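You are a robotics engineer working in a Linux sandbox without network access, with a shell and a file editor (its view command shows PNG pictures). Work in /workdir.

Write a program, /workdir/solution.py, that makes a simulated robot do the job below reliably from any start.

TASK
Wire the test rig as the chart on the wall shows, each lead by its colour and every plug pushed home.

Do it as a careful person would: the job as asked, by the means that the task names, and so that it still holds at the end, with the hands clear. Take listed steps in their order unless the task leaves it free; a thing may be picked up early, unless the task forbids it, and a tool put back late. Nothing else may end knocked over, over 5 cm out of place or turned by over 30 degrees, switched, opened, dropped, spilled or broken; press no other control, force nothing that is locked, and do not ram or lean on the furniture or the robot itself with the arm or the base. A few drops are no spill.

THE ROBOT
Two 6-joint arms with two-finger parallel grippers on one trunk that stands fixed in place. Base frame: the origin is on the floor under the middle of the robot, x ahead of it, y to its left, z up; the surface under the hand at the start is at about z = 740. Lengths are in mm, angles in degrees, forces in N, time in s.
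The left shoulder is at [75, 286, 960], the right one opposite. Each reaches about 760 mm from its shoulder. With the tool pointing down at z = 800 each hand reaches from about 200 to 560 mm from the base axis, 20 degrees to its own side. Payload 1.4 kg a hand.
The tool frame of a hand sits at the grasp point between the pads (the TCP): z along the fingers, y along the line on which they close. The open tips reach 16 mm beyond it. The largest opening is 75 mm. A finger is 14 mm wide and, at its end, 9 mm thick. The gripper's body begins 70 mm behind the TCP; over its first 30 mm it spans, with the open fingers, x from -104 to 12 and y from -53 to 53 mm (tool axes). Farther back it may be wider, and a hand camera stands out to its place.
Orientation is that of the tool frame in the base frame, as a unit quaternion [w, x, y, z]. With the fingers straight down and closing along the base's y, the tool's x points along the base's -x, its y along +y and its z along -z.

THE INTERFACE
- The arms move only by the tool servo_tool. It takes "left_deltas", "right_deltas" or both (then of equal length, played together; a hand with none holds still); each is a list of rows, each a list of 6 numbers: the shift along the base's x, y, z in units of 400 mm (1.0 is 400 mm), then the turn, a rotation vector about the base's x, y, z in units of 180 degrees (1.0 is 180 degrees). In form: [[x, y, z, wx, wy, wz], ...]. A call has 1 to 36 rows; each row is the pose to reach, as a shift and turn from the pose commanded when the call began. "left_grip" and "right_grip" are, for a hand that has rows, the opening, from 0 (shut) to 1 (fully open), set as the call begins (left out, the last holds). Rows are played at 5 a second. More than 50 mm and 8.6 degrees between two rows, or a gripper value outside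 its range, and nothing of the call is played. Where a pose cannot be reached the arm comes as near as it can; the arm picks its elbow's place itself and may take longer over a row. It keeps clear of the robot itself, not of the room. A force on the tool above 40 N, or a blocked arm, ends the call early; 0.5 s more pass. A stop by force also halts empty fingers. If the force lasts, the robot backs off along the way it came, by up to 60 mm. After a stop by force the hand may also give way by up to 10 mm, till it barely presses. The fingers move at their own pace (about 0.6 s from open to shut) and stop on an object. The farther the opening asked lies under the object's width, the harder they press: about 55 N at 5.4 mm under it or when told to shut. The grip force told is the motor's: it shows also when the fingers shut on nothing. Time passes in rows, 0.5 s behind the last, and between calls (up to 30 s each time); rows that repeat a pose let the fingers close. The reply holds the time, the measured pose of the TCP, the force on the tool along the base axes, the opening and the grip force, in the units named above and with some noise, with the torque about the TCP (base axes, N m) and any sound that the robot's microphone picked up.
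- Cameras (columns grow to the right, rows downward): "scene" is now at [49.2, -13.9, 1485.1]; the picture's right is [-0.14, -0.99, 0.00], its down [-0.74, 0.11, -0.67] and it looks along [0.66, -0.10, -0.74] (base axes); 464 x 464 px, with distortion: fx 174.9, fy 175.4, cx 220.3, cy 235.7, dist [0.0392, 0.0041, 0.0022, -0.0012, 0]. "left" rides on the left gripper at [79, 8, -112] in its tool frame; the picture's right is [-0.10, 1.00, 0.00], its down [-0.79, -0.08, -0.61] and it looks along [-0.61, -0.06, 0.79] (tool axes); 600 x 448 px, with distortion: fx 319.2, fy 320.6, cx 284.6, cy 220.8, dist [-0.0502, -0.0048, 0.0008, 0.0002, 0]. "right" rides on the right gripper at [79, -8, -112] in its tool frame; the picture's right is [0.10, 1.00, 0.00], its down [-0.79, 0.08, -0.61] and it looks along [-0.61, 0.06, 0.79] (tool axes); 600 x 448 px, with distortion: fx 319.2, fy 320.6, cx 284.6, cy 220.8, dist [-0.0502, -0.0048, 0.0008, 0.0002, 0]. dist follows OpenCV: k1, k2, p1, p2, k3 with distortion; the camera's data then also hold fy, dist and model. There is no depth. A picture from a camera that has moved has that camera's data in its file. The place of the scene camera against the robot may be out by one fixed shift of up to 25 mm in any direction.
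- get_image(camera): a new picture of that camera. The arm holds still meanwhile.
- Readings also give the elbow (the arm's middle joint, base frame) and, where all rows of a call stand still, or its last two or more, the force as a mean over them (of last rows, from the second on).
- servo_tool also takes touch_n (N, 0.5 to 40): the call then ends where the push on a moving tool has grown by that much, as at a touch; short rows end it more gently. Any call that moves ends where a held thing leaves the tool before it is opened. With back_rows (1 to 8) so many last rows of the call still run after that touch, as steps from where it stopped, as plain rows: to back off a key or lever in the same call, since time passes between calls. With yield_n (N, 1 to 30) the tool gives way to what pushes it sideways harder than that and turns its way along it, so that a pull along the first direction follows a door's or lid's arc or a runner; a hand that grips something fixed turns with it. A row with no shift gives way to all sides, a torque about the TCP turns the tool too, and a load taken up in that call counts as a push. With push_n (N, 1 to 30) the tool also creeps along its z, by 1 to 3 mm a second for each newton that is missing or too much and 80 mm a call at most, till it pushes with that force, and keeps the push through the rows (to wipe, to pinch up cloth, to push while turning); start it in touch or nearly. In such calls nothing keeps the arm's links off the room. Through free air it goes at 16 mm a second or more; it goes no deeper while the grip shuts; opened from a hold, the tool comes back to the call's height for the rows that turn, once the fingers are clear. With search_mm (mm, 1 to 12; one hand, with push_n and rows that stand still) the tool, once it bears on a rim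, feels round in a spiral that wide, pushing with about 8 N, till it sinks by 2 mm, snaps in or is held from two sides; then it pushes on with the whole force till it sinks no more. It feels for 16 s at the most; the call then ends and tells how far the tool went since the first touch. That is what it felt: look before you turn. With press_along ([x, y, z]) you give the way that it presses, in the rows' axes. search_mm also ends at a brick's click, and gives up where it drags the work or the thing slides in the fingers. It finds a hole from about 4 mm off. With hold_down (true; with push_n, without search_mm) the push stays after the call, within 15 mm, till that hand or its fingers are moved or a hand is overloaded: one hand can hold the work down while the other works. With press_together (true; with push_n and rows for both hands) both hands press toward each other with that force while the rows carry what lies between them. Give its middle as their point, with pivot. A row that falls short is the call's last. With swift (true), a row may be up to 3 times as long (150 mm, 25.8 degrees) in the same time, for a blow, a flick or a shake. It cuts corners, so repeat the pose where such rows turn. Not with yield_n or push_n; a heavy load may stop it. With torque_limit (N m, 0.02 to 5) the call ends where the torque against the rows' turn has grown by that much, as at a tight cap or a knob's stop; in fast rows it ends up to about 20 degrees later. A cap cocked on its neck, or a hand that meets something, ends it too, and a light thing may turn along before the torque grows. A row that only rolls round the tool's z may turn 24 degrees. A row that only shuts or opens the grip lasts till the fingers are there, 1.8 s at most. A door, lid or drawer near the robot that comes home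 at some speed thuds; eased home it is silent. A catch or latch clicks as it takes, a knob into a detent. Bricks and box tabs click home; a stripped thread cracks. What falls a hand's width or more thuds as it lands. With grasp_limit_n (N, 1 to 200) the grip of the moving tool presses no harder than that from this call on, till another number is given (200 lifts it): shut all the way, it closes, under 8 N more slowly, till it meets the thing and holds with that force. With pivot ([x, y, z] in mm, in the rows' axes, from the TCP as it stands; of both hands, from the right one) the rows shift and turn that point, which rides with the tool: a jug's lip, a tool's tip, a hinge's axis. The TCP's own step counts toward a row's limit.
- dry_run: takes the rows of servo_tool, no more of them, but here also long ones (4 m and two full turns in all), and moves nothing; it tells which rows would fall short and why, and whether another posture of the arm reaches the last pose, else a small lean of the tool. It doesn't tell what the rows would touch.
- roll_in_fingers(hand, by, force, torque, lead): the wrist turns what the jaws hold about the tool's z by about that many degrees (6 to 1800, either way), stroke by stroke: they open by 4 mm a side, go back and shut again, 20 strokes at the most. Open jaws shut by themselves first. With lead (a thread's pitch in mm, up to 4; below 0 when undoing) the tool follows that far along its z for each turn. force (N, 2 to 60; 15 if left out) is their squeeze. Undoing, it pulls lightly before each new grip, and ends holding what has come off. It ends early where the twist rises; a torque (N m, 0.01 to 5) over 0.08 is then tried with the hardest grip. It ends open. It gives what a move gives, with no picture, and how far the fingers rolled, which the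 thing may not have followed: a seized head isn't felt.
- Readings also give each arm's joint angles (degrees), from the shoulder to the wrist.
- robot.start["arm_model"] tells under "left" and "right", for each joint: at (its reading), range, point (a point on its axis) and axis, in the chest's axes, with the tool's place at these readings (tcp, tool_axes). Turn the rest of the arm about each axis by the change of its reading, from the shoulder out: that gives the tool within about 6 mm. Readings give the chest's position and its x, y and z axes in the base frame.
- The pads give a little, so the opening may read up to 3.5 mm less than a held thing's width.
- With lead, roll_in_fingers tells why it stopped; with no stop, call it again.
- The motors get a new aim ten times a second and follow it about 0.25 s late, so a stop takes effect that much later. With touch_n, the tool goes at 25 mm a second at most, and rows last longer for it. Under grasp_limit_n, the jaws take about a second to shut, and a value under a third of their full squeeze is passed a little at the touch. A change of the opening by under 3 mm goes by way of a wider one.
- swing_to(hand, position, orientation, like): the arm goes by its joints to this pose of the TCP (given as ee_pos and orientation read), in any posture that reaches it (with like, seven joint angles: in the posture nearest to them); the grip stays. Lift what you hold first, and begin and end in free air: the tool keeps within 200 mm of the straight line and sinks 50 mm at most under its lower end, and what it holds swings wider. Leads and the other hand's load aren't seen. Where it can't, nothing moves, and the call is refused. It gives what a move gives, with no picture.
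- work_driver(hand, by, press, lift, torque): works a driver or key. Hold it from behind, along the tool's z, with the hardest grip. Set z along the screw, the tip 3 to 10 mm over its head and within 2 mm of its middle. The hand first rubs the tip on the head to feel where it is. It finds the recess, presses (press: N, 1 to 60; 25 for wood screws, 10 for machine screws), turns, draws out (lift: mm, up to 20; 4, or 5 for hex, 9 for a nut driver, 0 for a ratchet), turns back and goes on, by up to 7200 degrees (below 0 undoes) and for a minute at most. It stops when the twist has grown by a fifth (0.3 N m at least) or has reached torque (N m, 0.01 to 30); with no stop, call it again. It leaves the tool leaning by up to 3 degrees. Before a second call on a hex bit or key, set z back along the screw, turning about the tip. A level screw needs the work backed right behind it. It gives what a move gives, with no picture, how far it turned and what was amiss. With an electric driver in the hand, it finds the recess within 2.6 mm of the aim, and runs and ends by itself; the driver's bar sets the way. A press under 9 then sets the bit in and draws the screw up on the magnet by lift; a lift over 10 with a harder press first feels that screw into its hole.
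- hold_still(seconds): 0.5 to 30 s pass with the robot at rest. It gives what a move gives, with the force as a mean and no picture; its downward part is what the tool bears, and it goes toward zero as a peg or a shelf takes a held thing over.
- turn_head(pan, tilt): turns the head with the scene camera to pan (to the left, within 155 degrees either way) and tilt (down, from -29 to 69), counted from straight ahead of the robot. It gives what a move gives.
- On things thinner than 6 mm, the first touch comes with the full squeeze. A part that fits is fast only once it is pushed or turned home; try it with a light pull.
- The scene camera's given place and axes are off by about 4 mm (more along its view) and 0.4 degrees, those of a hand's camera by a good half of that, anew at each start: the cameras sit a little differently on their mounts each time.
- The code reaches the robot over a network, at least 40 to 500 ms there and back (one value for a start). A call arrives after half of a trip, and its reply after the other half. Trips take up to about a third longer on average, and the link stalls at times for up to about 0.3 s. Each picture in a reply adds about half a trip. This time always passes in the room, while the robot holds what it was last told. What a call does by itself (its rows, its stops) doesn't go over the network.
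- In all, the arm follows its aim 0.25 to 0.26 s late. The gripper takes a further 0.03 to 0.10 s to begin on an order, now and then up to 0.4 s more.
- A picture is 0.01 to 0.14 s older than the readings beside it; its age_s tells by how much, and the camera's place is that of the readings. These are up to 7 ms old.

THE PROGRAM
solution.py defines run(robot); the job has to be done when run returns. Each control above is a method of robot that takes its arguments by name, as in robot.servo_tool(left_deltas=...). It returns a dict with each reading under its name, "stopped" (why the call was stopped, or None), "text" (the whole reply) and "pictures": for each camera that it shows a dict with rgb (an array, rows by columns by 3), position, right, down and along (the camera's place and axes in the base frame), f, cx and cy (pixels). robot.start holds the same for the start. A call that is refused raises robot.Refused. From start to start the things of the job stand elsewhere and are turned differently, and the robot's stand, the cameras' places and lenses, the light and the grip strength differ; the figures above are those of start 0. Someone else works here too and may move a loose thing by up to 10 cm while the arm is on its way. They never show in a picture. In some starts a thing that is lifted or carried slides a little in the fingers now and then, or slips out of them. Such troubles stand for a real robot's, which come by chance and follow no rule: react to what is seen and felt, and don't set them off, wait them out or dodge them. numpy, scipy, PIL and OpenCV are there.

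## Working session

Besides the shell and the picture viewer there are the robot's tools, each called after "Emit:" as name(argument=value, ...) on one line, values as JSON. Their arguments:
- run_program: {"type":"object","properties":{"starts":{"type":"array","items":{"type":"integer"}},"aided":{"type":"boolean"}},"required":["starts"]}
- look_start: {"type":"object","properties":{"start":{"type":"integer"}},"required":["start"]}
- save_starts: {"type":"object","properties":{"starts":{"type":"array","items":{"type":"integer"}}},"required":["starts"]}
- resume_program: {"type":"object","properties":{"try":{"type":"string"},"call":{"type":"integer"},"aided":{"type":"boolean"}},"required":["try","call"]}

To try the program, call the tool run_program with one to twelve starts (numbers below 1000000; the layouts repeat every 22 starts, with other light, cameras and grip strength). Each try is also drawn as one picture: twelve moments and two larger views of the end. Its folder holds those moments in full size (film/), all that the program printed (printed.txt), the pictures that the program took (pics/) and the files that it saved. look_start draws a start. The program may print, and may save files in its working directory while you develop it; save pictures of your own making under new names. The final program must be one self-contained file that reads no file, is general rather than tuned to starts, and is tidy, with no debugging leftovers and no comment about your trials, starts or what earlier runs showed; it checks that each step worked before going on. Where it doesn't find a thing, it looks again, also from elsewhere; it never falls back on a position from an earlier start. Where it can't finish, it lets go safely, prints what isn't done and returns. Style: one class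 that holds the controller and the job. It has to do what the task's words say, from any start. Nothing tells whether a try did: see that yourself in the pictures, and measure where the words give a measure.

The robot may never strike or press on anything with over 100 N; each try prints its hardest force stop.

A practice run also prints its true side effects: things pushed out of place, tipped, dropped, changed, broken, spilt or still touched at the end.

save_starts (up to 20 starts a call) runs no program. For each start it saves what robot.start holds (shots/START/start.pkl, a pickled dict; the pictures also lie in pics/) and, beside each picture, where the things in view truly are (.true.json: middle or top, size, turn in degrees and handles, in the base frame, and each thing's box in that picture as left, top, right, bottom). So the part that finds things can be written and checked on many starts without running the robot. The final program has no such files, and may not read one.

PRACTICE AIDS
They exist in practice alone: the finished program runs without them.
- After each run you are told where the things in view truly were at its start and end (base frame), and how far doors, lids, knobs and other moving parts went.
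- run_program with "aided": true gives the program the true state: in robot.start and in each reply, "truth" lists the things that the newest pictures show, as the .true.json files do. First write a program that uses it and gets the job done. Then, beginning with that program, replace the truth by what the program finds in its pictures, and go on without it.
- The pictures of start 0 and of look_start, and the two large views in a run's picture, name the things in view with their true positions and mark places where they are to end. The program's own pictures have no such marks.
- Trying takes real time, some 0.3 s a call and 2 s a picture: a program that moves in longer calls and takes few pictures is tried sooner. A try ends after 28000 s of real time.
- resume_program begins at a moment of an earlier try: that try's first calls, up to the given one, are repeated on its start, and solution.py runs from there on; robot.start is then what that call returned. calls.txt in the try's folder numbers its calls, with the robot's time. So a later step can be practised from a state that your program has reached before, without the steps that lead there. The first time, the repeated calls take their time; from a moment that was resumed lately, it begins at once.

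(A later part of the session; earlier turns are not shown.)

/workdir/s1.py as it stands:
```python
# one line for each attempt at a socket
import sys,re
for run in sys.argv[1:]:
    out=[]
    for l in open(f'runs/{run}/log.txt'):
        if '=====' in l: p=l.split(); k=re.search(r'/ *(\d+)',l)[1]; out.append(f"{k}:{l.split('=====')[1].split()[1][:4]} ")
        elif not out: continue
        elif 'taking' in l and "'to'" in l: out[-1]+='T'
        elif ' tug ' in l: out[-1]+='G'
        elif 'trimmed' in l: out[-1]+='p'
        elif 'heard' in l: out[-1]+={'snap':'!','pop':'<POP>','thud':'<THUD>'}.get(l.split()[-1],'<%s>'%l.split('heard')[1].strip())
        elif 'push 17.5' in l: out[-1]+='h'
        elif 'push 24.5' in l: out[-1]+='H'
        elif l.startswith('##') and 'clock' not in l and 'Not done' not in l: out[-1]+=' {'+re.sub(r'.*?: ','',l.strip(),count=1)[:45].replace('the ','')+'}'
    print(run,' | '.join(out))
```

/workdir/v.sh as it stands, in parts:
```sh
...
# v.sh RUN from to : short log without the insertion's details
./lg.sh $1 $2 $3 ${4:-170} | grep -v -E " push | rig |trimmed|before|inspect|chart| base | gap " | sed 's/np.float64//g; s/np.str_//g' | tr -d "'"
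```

View /workdir/runs/032_start86/film.png

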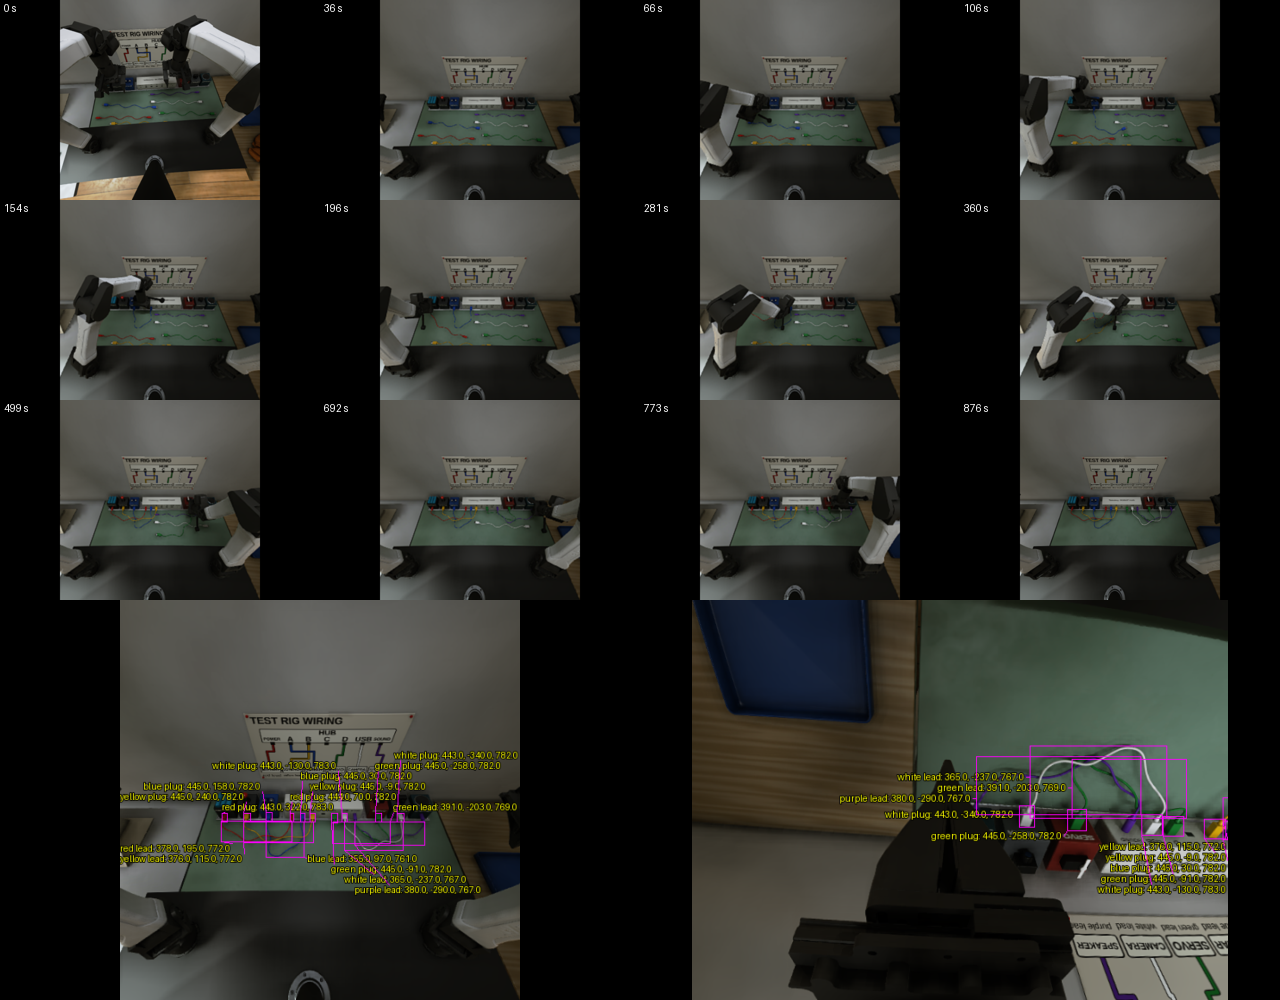

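Emit:
run_program(starts=[66,67,68,69,70,71,72,73,74,75,84], aided=true)

```text
start 66: the program ran to its end; ended at 891 s after 383 calls; force stops 0; side effects: none; picture: runs/033_start66/film.png
truly, at the start (base frame, mm): red lead middle [342.0, 127.0, 743.0]; red plug middle [334.0, 302.0, 746.0], turned 2.0 degrees; red plug middle [350.0, -47.0, 746.0], turned -178.0 degrees; yellow lead middle [383.0, 130.0, 743.0]; yellow plug middle [369.0, 306.0, 746.0], turned 5.0 degrees; yellow plug middle [397.0, -46.0, 746.0], turned -175.0 degrees; blue lead middle [479.0, 110.0, 743.0]; blue plug middle [479.0, 286.0, 746.0], turned 0.0 degrees; blue plug middle [478.0, -67.0, 746.0], turned 180.0 degrees; green lead middle [313.0, -274.0, 743.0]; green plug middle [295.0, -98.0, 746.0], turned 6.0 degrees; green plug middle [330.0, -450.0, 746.0], turned -174.0 degrees; white lead middle [394.0, -335.0, 743.0]; white plug middle [411.0, -161.0, 746.0], turned -6.0 degrees; white plug middle [377.0, -509.0, 746.0], turned 174.0 degrees; purple lead middle [457.0, -314.0, 743.0]
truly, at the end (base frame, mm): red lead middle [475.0, 146.0, 771.0]; red plug middle [544.0, 272.0, 782.0], turned -90.0 degrees; red plug middle [544.0, 20.0, 782.0], turned -90.0 degrees; yellow lead middle [482.0, 61.0, 773.0]; yellow plug middle [545.0, 190.0, 782.0], turned -90.0 degrees; yellow plug middle [545.0, -59.0, 783.0], turned -91.0 degrees; blue lead middle [455.0, 47.0, 762.0]; blue plug middle [545.0, 109.0, 782.0], turned -91.0 degrees; blue plug middle [545.0, -20.0, 782.0], turned -90.0 degrees; green lead middle [458.0, -225.0, 765.0]; green plug middle [545.0, -140.0, 783.0], turned -89.0 degrees; green plug middle [546.0, -308.0, 782.0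], turned -90.0 degrees; white lead middle [466.0, -287.0, 766.0]; white plug middle [543.0, -180.0, 782.0], turned -90.0 degrees; white plug middle [544.0, -390.0, 782.0], turned -91.0 degrees; purple lead middle [479.0, -345.0, 767.0]
All plugs are home.
clock 891.3 calls 383 pics 114 real 845

start 67: the program ran to its end; ended at 805 s after 380 calls; force stops 0; side effects: none; picture: runs/033_start67/film.png
truly, at the start (base frame, mm): red lead middle [233.0, 205.0, 743.0]; red plug middle [232.0, 380.0, 746.0], turned 0.0 degrees; red plug middle [233.0, 31.0, 746.0], turned -180.0 degrees; yellow lead middle [335.0, 202.0, 743.0]; yellow plug middle [316.0, 377.0, 746.0], turned 6.0 degrees; yellow plug middle [355.0, 26.0, 746.0], turned -174.0 degrees; blue lead middle [426.0, 196.0, 743.0]; blue plug middle [452.0, 370.0, 746.0], turned -8.0 degrees; blue plug middle [401.0, 21.0, 746.0], turned 172.0 degrees; green lead middle [293.0, -207.0, 743.0]; green plug middle [298.0, -31.0, 746.0], turned -2.0 degrees; green plug middle [288.0, -384.0, 746.0], turned 178.0 degrees; white lead middle [352.0, -243.0, 743.0]; white plug middle [364.0, -69.0, 746.0], turned -4.0 degrees; white plug middle [340.0, -417.0, 746.0], turned 176.0 degrees; purple lead middle [439.0, -228.0, 743.0]
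truly, at the end (base frame, mm): red lead middle [425.0, 245.0, 769.0]; red plug middle [494.0, 372.0, 782.0], turned -89.0 degrees; red plug middle [493.0, 120.0, 782.0], turned -90.0 degrees; yellow lead middle [432.0, 161.0, 772.0]; yellow plug middle [495.0, 290.0, 782.0], turned -90.0 degrees; yellow plug middle [495.0, 41.0, 782.0], turned -91.0 degrees; blue lead middle [405.0, 147.0, 760.0]; blue plug middle [495.0, 208.0, 782.0], turned -90.0 degrees; blue plug middle [495.0, 80.0, 782.0], turned -90.0 degrees; green lead middle [408.0, -125.0, 766.0]; green plug middle [495.0, -40.0, 783.0], turned -89.0 degrees; green plug middle [496.0, -208.0, 782.0], turned -90.0 degrees; white lead middle [416.0, -187.0, 766.0]; white plug middle [493.0, -80.0, 782.0], turned -90.0 degrees; white plug middle [494.0, -290.0, 782.0], turned -90.0 degrees; purple lead middle [429.0, -247.0, 768.0]
All plugs are home.
clock 805.2 calls 380 pics 114 real 737

start 68: the program ran to its end; ended at 900 s after 412 calls; force stops 1, the hardest at 46 N; side effects: none; picture: runs/033_start68/film.png
truly, at the start (base frame, mm): red lead middle [259.0, 123.0, 743.0]; red plug middle [268.0, 297.0, 746.0], turned -3.0 degrees; red plug middle [249.0, -52.0, 746.0], turned 177.0 degrees; yellow lead middle [406.0, 112.0, 743.0]; yellow plug middle [447.0, 284.0, 746.0], turned -12.0 degrees; yellow plug middle [362.0, -58.0, 746.0], turned 166.0 degrees; blue lead middle [425.0, 128.0, 743.0]; blue plug middle [405.0, 302.0, 746.0], turned 6.0 degrees; blue plug middle [450.0, -47.0, 746.0], turned -173.0 degrees; green lead middle [268.0, -301.0, 743.0]; green plug middle [251.0, -125.0, 746.0], turned 5.0 degrees; green plug middle [284.0, -477.0, 746.0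], turned -175.0 degrees; white lead middle [362.0, -317.0, 743.0]; white plug middle [369.0, -142.0, 746.0], turned -2.0 degrees; white plug middle [354.0, -491.0, 746.0], turned 178.0 degrees; purple lead middle [443.0, -307.0, 743.0]
truly, at the end (base frame, mm): red lead middle [427.0, 146.0, 772.0]; red plug middle [494.0, 272.0, 782.0], turned -89.0 degrees; red plug middle [494.0, 20.0, 782.0], turned -90.0 degrees; yellow lead middle [428.0, 65.0, 767.0]; yellow plug middle [495.0, 190.0, 782.0], turned -90.0 degrees; yellow plug middle [495.0, -60.0, 782.0], turned -90.0 degrees; blue lead middle [405.0, 48.0, 762.0]; blue plug middle [495.0, 109.0, 782.0], turned -91.0 degrees; blue plug middle [495.0, -20.0, 782.0], turned -90.0 degrees; green lead middle [408.0, -226.0, 765.0]; green plug middle [495.0, -141.0, 783.0], turned -88.0 degrees; green plug middle [496.0, -308.0, 782.0], turned -90.0 degrees; white lead middle [415.0, -288.0, 764.0]; white plug middle [493.0, -180.0, 783.0], turned -88.0 degrees; white plug middle [494.0, -390.0, 782.0], turned -90.0 degrees; purple lead middle [429.0, -348.0, 768.0]
white plug for CAMERA: the white plug does not sit right in the fingers
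While laying a plug down: the arm was stopped: stopped in row 5 (right hand): the force on the tool passed its limit at 46 N (the readings are from after the stop); the commanded pose is now the measured one
All plugs are home.
clock 900.2 calls 412 pics 122 real 898

start 69: the program ran to its end; ended at 866 s after 434 calls; force stops 0; side effects: none; picture: runs/033_start69/film.png
truly, at the start (base frame, mm): red lead middle [301.0, -16.0, 743.0]; red plug middle [299.0, 159.0, 746.0], turned 1.0 degrees; red plug middle [303.0, -191.0, 746.0], turned -179.0 degrees; yellow lead middle [456.0, 6.0, 746.0]; yellow plug middle [469.0, 182.0, 746.0], turned -5.0 degrees; yellow plug middle [441.0, -170.0, 746.0], turned 175.0 degrees; blue lead middle [408.0, 81.0, 743.0]; blue plug middle [375.0, 254.0, 746.0], turned 11.0 degrees; blue plug middle [442.0, -93.0, 746.0], turned -169.0 degrees; green lead middle [259.0, -380.0, 743.0]; green plug middle [257.0, -204.0, 746.0], turned 0.0 degrees; green plug middle [260.0, -557.0, 746.0], turned -180.0 degrees; white lead middle [339.0, -304.0, 743.0]; white plug middle [338.0, -130.0, 746.0], turned 0.0 degrees; white plug middle [340.0, -479.0, 746.0], turned -180.0 degrees; purple lead middle [410.0, -365.0, 743.0]
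truly, at the end (base frame, mm): red lead middle [428.0, 96.0, 771.0]; red plug middle [494.0, 222.0, 782.0], turned -90.0 degrees; red plug middle [493.0, -30.0, 783.0], turned -92.0 degrees; yellow lead middle [429.0, 15.0, 766.0]; yellow plug middle [495.0, 140.0, 782.0], turned -90.0 degrees; yellow plug middle [495.0, -110.0, 782.0], turned -91.0 degrees; blue lead middle [403.0, -6.0, 761.0]; blue plug middle [495.0, 58.0, 782.0], turned -90.0 degrees; blue plug middle [495.0, -70.0, 782.0], turned -90.0 degrees; green lead middle [408.0, -275.0, 765.0]; green plug middle [495.0, -191.0, 783.0], turned -89.0 degrees; green plug middle [495.0, -358.0, 782.0], turned -91.0 degrees; white lead middle [416.0, -338.0, 764.0]; white plug middle [493.0, -230.0, 782.0], turned -90.0 degrees; white plug middle [493.0, -440.0, 782.0], turned -90.0 degrees; purple lead middle [430.0, -397.0, 768.0]
All plugs are home.
clock 866.4 calls 434 pics 127 real 959

start 70: the program ran to its end; ended at 992 s after 464 calls; force stops 0; side effects: none; picture: runs/033_start70/film.png
truly, at the start (base frame, mm): red lead middle [295.0, 68.0, 743.0]; red plug middle [267.0, 241.0, 746.0], turned 9.0 degrees; red plug middle [323.0, -104.0, 746.0], turned -171.0 degrees; yellow lead middle [357.0, 83.0, 743.0]; yellow plug middle [354.0, 259.0, 746.0], turned 1.0 degrees; yellow plug middle [360.0, -94.0, 746.0], turned -179.0 degrees; blue lead middle [414.0, 93.0, 743.0]; blue plug middle [426.0, 269.0, 746.0], turned -4.0 degrees; blue plug middle [403.0, -83.0, 746.0], turned 176.0 degrees; green lead middle [277.0, -340.0, 743.0]; green plug middle [248.0, -166.0, 746.0], turned 9.0 degrees; green plug middle [306.0, -514.0, 746.0], turned -171.0 degrees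; white lead middle [352.0, -343.0, 743.0]; white plug middle [343.0, -169.0, 746.0], turned 3.0 degrees; white plug middle [361.0, -517.0, 746.0], turned -177.0 degrees; purple lead middle [445.0, -332.0, 743.0]
truly, at the end (base frame, mm): red lead middle [425.0, 95.0, 772.0]; red plug middle [493.0, 222.0, 783.0], turned -89.0 degrees; red plug middle [493.0, -29.0, 783.0], turned -92.0 degrees; yellow lead middle [432.0, 10.0, 773.0]; yellow plug middle [495.0, 140.0, 782.0], turned -90.0 degrees; yellow plug middle [495.0, -110.0, 783.0], turned -91.0 degrees; blue lead middle [406.0, -2.0, 762.0]; blue plug middle [495.0, 58.0, 782.0], turned -90.0 degrees; blue plug middle [495.0, -70.0, 782.0], turned -90.0 degrees; green lead middle [408.0, -275.0, 763.0]; green plug middle [495.0, -190.0, 781.0], turned -89.0 degrees; green plug middle [495.0, -358.0, 782.0], turned -91.0 degrees; white lead middle [416.0, -336.0, 765.0]; white plug middle [493.0, -230.0, 782.0], turned -90.0 degrees; white plug middle [493.0, -440.0, 782.0], turned -92.0 degrees; purple lead middle [429.0, -396.0, 767.0]
All plugs are home.
clock 992.1 calls 464 pics 136 real 993

start 71: the program ran to its end; ended at 876 s after 413 calls; force stops 0; side effects: none; picture: runs/033_start71/film.png
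truly, at the start (base frame, mm): red lead middle [251.0, 93.0, 743.0]; red plug middle [260.0, 267.0, 746.0], turned -3.0 degrees; red plug middle [242.0, -82.0, 746.0], turned 177.0 degrees; yellow lead middle [347.0, 82.0, 743.0]; yellow plug middle [363.0, 258.0, 746.0], turned -5.0 degrees; yellow plug middle [331.0, -94.0, 746.0], turned 175.0 degrees; blue lead middle [428.0, 66.0, 743.0]; blue plug middle [447.0, 241.0, 746.0], turned -6.0 degrees; blue plug middle [409.0, -110.0, 746.0], turned 174.0 degrees; green lead middle [240.0, -340.0, 743.0]; green plug middle [246.0, -164.0, 746.0], turned -2.0 degrees; green plug middle [234.0, -517.0, 746.0], turned 178.0 degrees; white lead middle [335.0, -337.0, 743.0]; white plug middle [331.0, -162.0, 746.0], turned 2.0 degrees; white plug middle [340.0, -511.0, 746.0], turned -178.0 degrees; purple lead middle [401.0, -375.0, 743.0]
truly, at the end (base frame, mm): red lead middle [425.0, 95.0, 771.0]; red plug middle [494.0, 222.0, 782.0], turned -90.0 degrees; red plug middle [494.0, -30.0, 782.0], turned -90.0 degrees; yellow lead middle [432.0, 10.0, 773.0]; yellow plug middle [495.0, 140.0, 782.0], turned -90.0 degrees; yellow plug middle [495.0, -110.0, 782.0], turned -90.0 degrees; blue lead middle [405.0, -4.0, 761.0]; blue plug middle [495.0, 58.0, 782.0], turned -90.0 degrees; blue plug middle [495.0, -70.0, 782.0], turned -90.0 degrees; green lead middle [408.0, -275.0, 765.0]; green plug middle [495.0, -191.0, 783.0], turned -88.0 degrees; green plug middle [495.0, -358.0, 782.0], turned -91.0 degrees; white lead middle [416.0, -338.0, 765.0]; white plug middle [493.0, -230.0, 782.0], turned -89.0 degrees; white plug middle [493.0, -440.0, 782.0], turned -91.0 degrees; purple lead middle [429.0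, -397.0, 768.0]
All plugs are home.
clock 875.7 calls 413 pics 124 real 857

start 72: the program ran to its end; ended at 921 s after 451 calls; force stops 0; side effects: none; picture: runs/033_start72/film.png
truly, at the start (base frame, mm): red lead middle [207.0, 88.0, 743.0]; red plug middle [210.0, 262.0, 746.0], turned -1.0 degrees; red plug middle [204.0, -87.0, 746.0], turned 179.0 degrees; yellow lead middle [282.0, 65.0, 743.0]; yellow plug middle [269.0, 241.0, 746.0], turned 4.0 degrees; yellow plug middle [295.0, -111.0, 746.0], turned -176.0 degrees; blue lead middle [340.0, 82.0, 743.0]; blue plug middle [325.0, 258.0, 746.0], turned 5.0 degrees; blue plug middle [355.0, -94.0, 746.0], turned -175.0 degrees; green lead middle [211.0, -357.0, 743.0]; green plug middle [196.0, -181.0, 746.0], turned 5.0 degrees; white lead middle [303.0, -402.0, 743.0]; white plug middle [311.0, -228.0, 746.0], turned -2.0 degrees; white plug middle [296.0, -576.0, 746.0], turned 178.0 degrees; purple lead middle [380.0, -396.0, 743.0]; purple plug middle [376.0, -219.0, 746.0], turned 1.0 degrees
truly, at the end (base frame, mm): red lead middle [377.0, 96.0, 773.0]; red plug middle [444.0, 222.0, 783.0], turned -90.0 degrees; red plug middle [443.0, -30.0, 782.0], turned -91.0 degrees; yellow lead middle [377.0, 15.0, 771.0]; yellow plug middle [445.0, 140.0, 782.0], turned -90.0 degrees; yellow plug middle [445.0, -110.0, 782.0], turned -90.0 degrees; blue lead middle [355.0, -4.0, 761.0]; blue plug middle [445.0, 58.0, 782.0], turned -90.0 degrees; blue plug middle [445.0, -70.0, 782.0], turned -90.0 degrees; green lead middle [358.0, -275.0, 765.0]; green plug middle [445.0, -190.0, 782.0], turned -89.0 degrees; green plug middle [445.0, -358.0, 782.0], turned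 -90.0 degrees; white lead middle [366.0, -338.0, 765.0]; white plug middle [443.0, -230.0, 782.0], turned -89.0 degrees; white plug middle [443.0, -440.0, 782.0], turned -90.0 degrees; purple lead middle [379.0, -397.0, 767.0]
All plugs are home.
clock 920.9 calls 451 pics 137 real 915

start 73: the program ran to its end; ended at 1067 s after 427 calls; force stops 0; side effects: none; picture: runs/033_start73/film.png
truly, at the start (base frame, mm): red lead middle [285.0, 138.0, 743.0]; red plug middle [266.0, 312.0, 746.0], turned 6.0 degrees; red plug middle [304.0, -36.0, 746.0], turned -174.0 degrees; yellow lead middle [347.0, 188.0, 743.0]; yellow plug middle [354.0, 365.0, 746.0], turned -2.0 degrees; yellow plug middle [340.0, 12.0, 746.0], turned 178.0 degrees; blue lead middle [428.0, 145.0, 743.0]; blue plug middle [409.0, 320.0, 746.0], turned 6.0 degrees; blue plug middle [447.0, -31.0, 746.0], turned -174.0 degrees; green lead middle [288.0, -277.0, 743.0]; green plug middle [291.0, -101.0, 746.0], turned -1.0 degrees; green plug middle [285.0, -454.0, 746.0], turned 179.0 degrees; white lead middle [398.0, -291.0, 743.0]; white plug middle [449.0, -124.0, 746.0], turned -17.0 degrees; white plug middle [346.0, -457.0, 746.0], turned 163.0 degrees; purple lead middle [299.0, -208.0, 747.0]
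truly, at the end (base frame, mm): red lead middle [425.0, 195.0, 769.0]; red plug middle [493.0, 322.0, 781.0], turned -89.0 degrees; red plug middle [494.0, 70.0, 783.0], turned -90.0 degrees; yellow lead middle [432.0, 110.0, 772.0]; yellow plug middle [495.0, 240.0, 781.0], turned -90.0 degrees; yellow plug middle [495.0, -9.0, 783.0], turned -91.0 degrees; blue lead middle [405.0, 98.0, 761.0]; blue plug middle [495.0, 158.0, 782.0], turned -90.0 degrees; blue plug middle [495.0, 31.0, 782.0], turned -91.0 degrees; green lead middle [408.0, -176.0, 767.0]; green plug middle [495.0, -90.0, 783.0], turned -88.0 degrees; green plug middle [495.0, -258.0, 782.0], turned -90.0 degrees; white lead middle [416.0, -238.0, 766.0]; white plug middle [493.0, -130.0, 782.0], turned -89.0 degrees; white plug middle [494.0, -340.0, 782.0], turned -90.0 degrees; purple lead middle [426.0, -292.0, 769.0]
All plugs are home.
clock 1067.0 calls 427 pics 127 real 1119

start 74: the program ran to its end; ended at 1319 s after 638 calls; force stops 0; side effects: none; picture: runs/033_start74/film.png
truly, at the start (base frame, mm): red lead middle [269.0, -11.0, 743.0]; red plug middle [239.0, 161.0, 746.0], turned 10.0 degrees; red plug middle [299.0, -183.0, 746.0], turned -170.0 degrees; yellow lead middle [400.0, 81.0, 744.0]; yellow plug middle [461.0, 244.0, 746.0], turned -16.0 degrees; yellow plug middle [355.0, -87.0, 746.0], turned 174.0 degrees; blue lead middle [426.0, 86.0, 743.0]; blue plug middle [401.0, 262.0, 746.0], turned 1.0 degrees; blue plug middle [448.0, -90.0, 746.0], turned -177.0 degrees; green lead middle [276.0, -389.0, 743.0]; green plug middle [252.0, -214.0, 746.0], turned 8.0 degrees; green plug middle [300.0, -564.0, 746.0], turned -172.0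 degrees; white lead middle [456.0, -357.0, 743.0]; white plug middle [438.0, -183.0, 746.0], turned 6.0 degrees; white plug middle [473.0, -531.0, 746.0], turned -174.0 degrees; purple lead middle [407.0, -302.0, 743.0]
truly, at the end (base frame, mm): red lead middle [427.0, 97.0, 771.0]; red plug middle [493.0, 222.0, 781.0], turned -90.0 degrees; red plug middle [493.0, -30.0, 783.0], turned -92.0 degrees; yellow lead middle [428.0, 15.0, 769.0]; yellow plug middle [495.0, 140.0, 782.0], turned -90.0 degrees; yellow plug middle [495.0, -110.0, 782.0], turned -90.0 degrees; blue lead middle [405.0, 0.0, 761.0]; blue plug middle [495.0, 58.0, 782.0], turned -91.0 degrees; blue plug middle [495.0, -70.0, 782.0], turned -90.0 degrees; green lead middle [409.0, -276.0, 763.0]; green plug middle [495.0, -190.0, 782.0], turned -89.0 degrees; green plug middle [495.0, -358.0, 782.0], turned -90.0 degrees; white lead middle [414.0, -341.0, 760.0]; white plug middle [493.0, -231.0, 782.0], turned -87.0 degrees; white plug middle [493.0, -440.0, 781.0], turned -90.0 degrees; purple lead middle [432.0, -387.0, 782.0]
While pushing: the arm was stopped: stopped in row 11 (right hand): the held thing left the tool; the commanded pose is now the measured one
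purple plug for SOUND: the purple plug slipped out
purple plug for SOUND: the purple plug is not where it was seen
All plugs are home.
clock 1319.4 calls 638 pics 191 real 1479

start 75: the program ran to its end; ended at 875 s after 411 calls; force stops 0; side effects: none; picture: runs/033_start75/film.png
truly, at the start (base frame, mm): red lead middle [397.0, 126.0, 743.0]; red plug middle [329.0, 278.0, 746.0], turned 37.0 degrees; red plug middle [403.0, -43.0, 746.0], turned 174.0 degrees; yellow lead middle [372.0, 173.0, 744.0]; yellow plug middle [383.0, 347.0, 746.0], turned -3.0 degrees; yellow plug middle [367.0, -2.0, 746.0], turned 178.0 degrees; blue lead middle [463.0, 182.0, 743.0]; blue plug middle [484.0, 357.0, 746.0], turned -7.0 degrees; blue plug middle [441.0, 7.0, 746.0], turned 173.0 degrees; green lead middle [331.0, -284.0, 743.0]; green plug middle [341.0, -108.0, 746.0], turned -3.0 degrees; green plug middle [321.0, -460.0, 746.0], turned 177.0 degrees; white lead middle [505.0, -282.0, 743.0]; white plug middle [515.0, -108.0, 746.0], turned -3.0 degrees; white plug middle [495.0, -456.0, 746.0], turned 177.0 degrees; purple lead middle [432.0, -261.0, 743.0]
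truly, at the end (base frame, mm): red lead middle [475.0, 195.0, 771.0]; red plug middle [543.0, 322.0, 782.0], turned -89.0 degrees; red plug middle [543.0, 70.0, 783.0], turned -91.0 degrees; yellow lead middle [482.0, 111.0, 773.0]; yellow plug middle [545.0, 240.0, 782.0], turned -90.0 degrees; yellow plug middle [545.0, -9.0, 781.0], turned -91.0 degrees; blue lead middle [455.0, 97.0, 761.0]; blue plug middle [545.0, 158.0, 782.0], turned -90.0 degrees; blue plug middle [545.0, 31.0, 782.0], turned -91.0 degrees; green lead middle [459.0, -176.0, 764.0]; green plug middle [545.0, -90.0, 782.0], turned -89.0 degrees; green plug middle [545.0, -258.0, 782.0], turned -89.0 degrees; white lead middle [468.0, -236.0, 764.0]; white plug middle [543.0, -130.0, 783.0], turned -89.0 degrees; white plug middle [544.0, -340.0, 782.0], turned -91.0 degrees; purple lead middle [478.0, -296.0, 767.0]
white plug for USB: the white plug is not where it was seen
All plugs are home.
clock 874.6 calls 411 pics 123 real 878

start 84: the program ran to its end; ended at 1095 s after 447 calls; force stops 0; side effects: none; picture: runs/033_start84/film.png
truly, at the start (base frame, mm): red lead middle [309.0, -20.0, 743.0]; red plug middle [314.0, 154.0, 746.0], turned -2.0 degrees; red plug middle [304.0, -195.0, 746.0], turned 178.0 degrees; yellow lead middle [342.0, 63.0, 743.0]; yellow plug middle [333.0, 239.0, 746.0], turned 3.0 degrees; yellow plug middle [350.0, -114.0, 746.0], turned -177.0 degrees; blue lead middle [462.0, -38.0, 743.0]; blue plug middle [453.0, 138.0, 746.0], turned 3.0 degrees; blue plug middle [472.0, -215.0, 746.0], turned -177.0 degrees; green lead middle [270.0, -325.0, 743.0]; green plug middle [244.0, -150.0, 746.0], turned 8.0 degrees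; green plug middle [295.0, -499.0, 746.0], turned -172.0 degrees; white lead middle [396.0, -384.0, 743.0]; white plug middle [355.0, -215.0, 746.0], turned 11.0 degrees; white plug middle [442.0, -552.0, 746.0], turned -166.0 degrees; purple lead middle [397.0, -291.0, 743.0]
truly, at the end (base frame, mm): red lead middle [427.0, 96.0, 772.0]; red plug middle [494.0, 222.0, 782.0], turned -89.0 degrees; red plug middle [493.0, -29.0, 783.0], turned -91.0 degrees; yellow lead middle [426.0, 16.0, 772.0]; yellow plug middle [495.0, 140.0, 782.0], turned -90.0 degrees; yellow plug middle [495.0, -109.0, 783.0], turned -92.0 degrees; blue lead middle [405.0, -2.0, 761.0]; blue plug middle [495.0, 59.0, 782.0], turned -91.0 degrees; blue plug middle [496.0, -70.0, 782.0], turned -90.0 degrees; green lead middle [408.0, -275.0, 765.0]; green plug middle [495.0, -190.0, 782.0], turned -89.0 degrees; green plug middle [495.0, -358.0, 782.0], turned -90.0 degrees; white lead middle [422.0, -341.0, 763.0]; white plug middle [494.0, -230.0, 782.0], turned -90.0 degrees; white plug middle [493.0, -440.0, 782.0], turned -90.0 degrees; purple lead middle [431.0, -396.0, 764.0]
white plug for USB: the white plug was lost from view
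All plugs are home.
clock 1094.9 calls 447 pics 133 real 1162
```

```bash
cd /workdir && python s1.py $(ls runs | grep ^033) && cat lg.sh
```

```text
033_start66 13:SONA p!h | 20:A p!h | 27:JOYS p!h | 34:B p!h | 41:BATT p!h | 48:POWE p!h | 55:SOUN p!h | 62:SPEA p!h | 69:CAME p!h | 76:USB p!h | 83:SERV ph!HhH | 93:D p!h {## All plugs are home.}
033_start67 13:SONA p!h | 20:A p!h | 27:JOYS phHp!h | 38:B p!h | 45:BATT p!h | 52:POWE p!h | 59:SPEA p!h | 66:SOUN p!h | 73:CAME p!h | 80:USB p!h | 87:SERV p!h | 94:D p!h {## All plugs are home.}
033_start68 13:A p!h | 20:SONA p!h | 27:JOYS p!h | 34:B p!h | 41:BATT p!h | 48:POWE p!h | 55:SPEA p!h | 62:SOUN p!h | 69:CAME  {white plug does not sit right in fing} {arm was stopped: stopped in row 5 (right } | 75:CAME p!hhH | 87:USB p!h | 94:SERV p!h | 101:D p!h {## All plugs are home.}
033_start69 13:A Gp!h | 23:SONA p!h | 30:JOYS Gp!h | 40:B p!h | 47:BATT Tp!h | 57:POWE p!h | 64:SPEA p!h | 71:SOUN p!h | 79:CAME pp!hhH | 92:USB p!h | 99:SERV p!h | 106:D p!h {## All plugs are home.}
033_start70 13:SONA p!h | 20:A p!h | 27:JOYS p!hhH | 37:B p!h | 44:BATT Tp!h | 54:POWE p!h | 61:SOUN p!h | 68:SPEA php!h | 77:CAME p!h | 84:USB pp!h | 93:SERV p!h | 100:D p!h | 120:JOYS  {## All plugs are home.}
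033_start71 13:SONA p!h | 20:A p!h | 27:JOYS p!hhH | 36:B p!h | 45:BATT Tp!h | 56:POWE phH!h | 65:SPEA p!h | 72:SOUN p!h | 79:CAME p!h | 86:USB p!h | 93:SERV p!h | 100:D p!h {## All plugs are home.}
033_start72 13:SONA p!h | 20:A p!h | 29:JOYS p!h | 36:B p!h | 45:POWE Gp!h | 58:BATT Tp!h | 70:SPEA ph!H | 77:SOUN p!h | 84:CAME p!h | 91:USB p!h | 98:D GTp!h | 112:SERV p!h {## All plugs are home.}
033_start73 13:A p!h | 20:SONA p!h | 27:JOYS ph!H | 37:B p!h | 44:BATT Tp!h | 56:POWE phH!h | 65:USB pp!h | 76:CAME p!hhH | 85:SPEA p!h | 92:SOUN p!h | 99:SERV p!h | 106:D p!h {## All plugs are home.}
033_start74 13:A pp!h | 24:SONA p!h | 31:JOYS p!h | 38:B p!h | 46:BATT Tp!hhH | 58:POWE p!h | 65:CAME Gpp!hhH | 79:USB p!h | 86:SPEA p!h | 93:SOUN p {arm was stopped: stopped in row 11 (right} {purple plug slipped out} | 100:SOUN GT {purple plug is not where it was seen} | 114:SERV p!hhH | 123:D p!h | 130:SOUN Tp!h | 156:SPEA hH | 173:B hH {## All plugs are home.}
033_start75 13:SONA p!h | 20:A p!h | 28:JOYS p!h | 35:B p!h | 43:BATT Tp!h | 53:POWE p!h | 60:USB T {white plug is not where it was seen} | 66:CAME p!h | 73:USB p!h | 80:SPEA p!h | 87:SOUN p!h | 94:SERV p!h | 101:D p!h {## All plugs are home.}
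033_start84 13:A Gp!h | 23:SONA p!h | 30:BATT Tp!h | 40:POWE p!h | 47:JOYS p!hhH | 56:B p!h | 63:SPEA p!h | 70:SOUN p!h | 77:CAME Tp!hhH | 90:USB T {white plug was lost from view} | 98:USB p!h | 105:SERV p!h | 112:D p!h {## All plugs are home.}
#!/bin/bash
# lg.sh RUN from to : the log between two pictures
awk -F'/' -v a=$2 -v b=$3 '{split($2,p," "); if ($0 ~ /^ *[0-9]+\//) k=p[1]+0; if (k>=a && k<=b) print}' runs/$1/log.txt | cut -c1-${4:-140}
```

View /workdir/runs/033_start74/film.png

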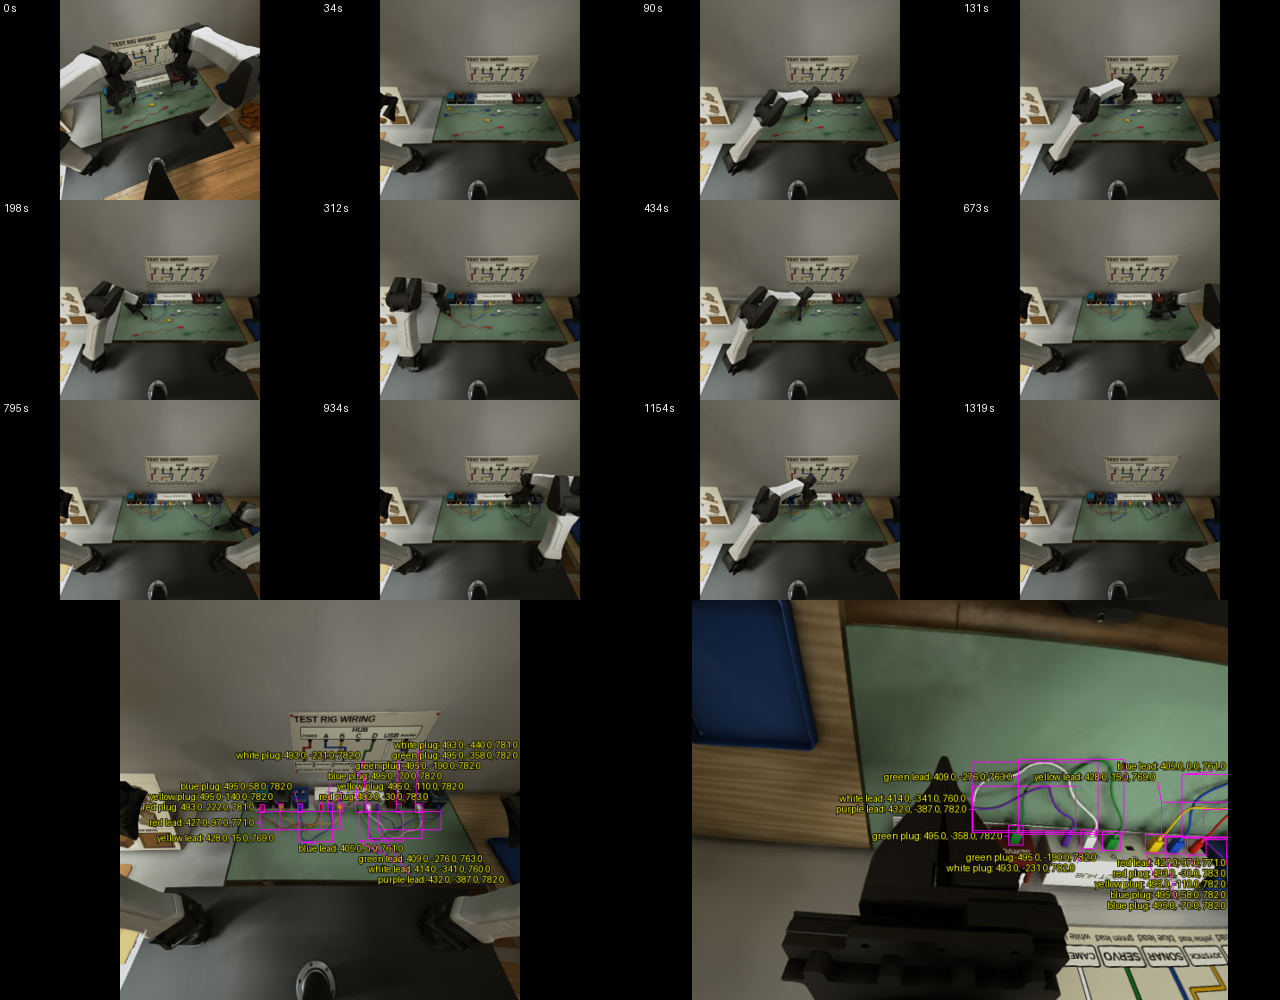

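```bash
cd /workdir && ./lg.sh 033_start68 69 78 170 | sed 's/np.float64//g' | tr -d "'" ; echo; ./lg.sh 033_start74 93 101 170 | sed 's/np.float64//g' | tr -d "'"
```

```text
 241/ 69   gap SOUND [(1.0, 0.71), (1.0, 0.74), (1.0, 0.74), (5.9, 0.48), (10.4, 0.31)] cover 1.0 rig 0.67 
 241/ 69   inspect SOUND [0 0 80] 0.67 257 [-0.8 1.7 -0.3 0.0 0.1 0.3]
 241/ 69 ===== white CAMERA clock 519.7 real 403
 243/ 70 seen white [-154 -392] [([-154 -393], -86, [1.07 0.00]), ([-137 -39], 87, [0.90 0.00])]
 243/ 70 taking white right [0 -45 0] 
 245/ 71   hover ([-154.7 -392.5 -34.1], -87, [1.03 0.76])
 247/ 72   at [-155.3 -392.5 -34.1] -87 0.91 miss [2.0 1.2 13.5]
 249/ 73   at [-154.6 -392.4 -34.3] -87 0.85 miss [0.0 0.9 0.3]
 250/ 73   width 15.8 51.0
 254/ 74   rig 0.88 633 [0.0 0.0] [-0.9 -0.4 -0.3 -0.3 0.1 0.0]
 256/ 75   rig 0.86 479 [-0.1 0.0 0.1 0.0 -0.0 -0.0]
 256/ 75   held 0.75 65 [-0.4 -3.1 20.9]
## white plug for CAMERA: the white plug does not sit right in the fingers
## While laying a plug down: the arm was stopped: stopped in row 5 (right hand): the force on the tool passed its limit at 46 N (the readings are from after the stop); th
 262/ 75 ===== white CAMERA clock 565.0 real 447
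 264/ 76 seen white [-137 -39] [([-134 -11], 42, [1.08 0.00])]
 266/ 77 seen white [-100 -110] [([-134 -11], 42, [1.08 0.00])]
 268/ 78 seen white [-255 -110] [([-134 -11], 42, [1.08 0.00]), ([-106 -288], -40, [1.02 0.00])]
 268/ 78 taking white right [0 -45 0] 

 327/ 93   gap SPEAKER [(1.0, 0.58), (1.0, 0.58), (1.0, 0.58), (7.5, 0.38), (11.1, 0.34)] cover 1.0 rig 0.6 
 327/ 93   inspect SPEAKER [0 0 80] 0.6 158 [-0.5 2.0 -0.7 0.1 0.3 0.4]
 327/ 93 ===== purple SOUND clock 662.0 real 604
 329/ 94 seen purple [-93 -36] [([-122 -95], 75, [1.14 0.00])]
 329/ 94 taking purple right [0 -45 0] 
 331/ 95   hover ([-123.3 -92.4 -36.7], 76, [1.01 0.82])
 333/ 96   at [-122.0 -90.2 -36.2] 76 0.97 miss [-2.5 2.8 12.8]
 335/ 97   at [-121.9 -90.1 -35.8] 77 0.95 miss [-0.3 0.4 0.5]
 336/ 97   width 11.4 52.0
 340/ 98   rig 0.89 648 [-0.2 0.0] [1.7 -0.7 -1.3 -0.2 0.1 -0.1]
 342/ 99   rig 0.81 541 [0.6 0.1 0.2 0.0 -0.1 -0.0]
 342/ 99   held 0.8 49 [0.4 -1.7 6.2]
 342/ 99   again [-5.4 -0.1 -2.6]
 344/100   before [-5.2 0.6 3.5]
 345/100   push 0.0 [1.1 1.2 3.7] 
 349/100   trimmed [1.2 0.1 2.6] 
 350/100   push 3.5 [4.4 0.4 5.6] 
 351/100   push 3.5 [7.9 -0.2 -5.5] 
## While pushing: the arm was stopped: stopped in row 11 (right hand): the held thing left the tool; the commanded pose is now the measured one
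 354/100   push 3.5 [29.2 -1.6 11.1] 
## purple plug for SOUND: the purple plug slipped out
 356/100 ===== purple SOUND clock 715.8 real 696
 358/101 seen purple [-150 -120] []
```

```bash
cd /workdir && cat t3.py && python t3.py 033_start68 "[70,71,72,73,74,75]"
```

```text
from off import *
from tools import mont
L=record(sys.argv[1]); P=[(k['camera'],r) for n,k,r in L if n=='get_image']; ims=[]
for j in eval(sys.argv[2]):
    c,r=P[j]; i=cv2.imdecode(np.frombuffer(r['pictures'][c]['rgb'],np.uint8),1)[:,:,::-1]
    i=np.ascontiguousarray((255*((i if c=='scene' else i[::-1,::-1])[:448]/255)**.7).astype(np.uint8)); cv2.putText(i,str(j),(5,30),0,1,(0,255,255),2); ims.append(i)
cv2.imwrite('tmp/a.png',mont(ims,3 if len(ims)>4 else 2,0.7 if len(ims)>4 else 1))
```

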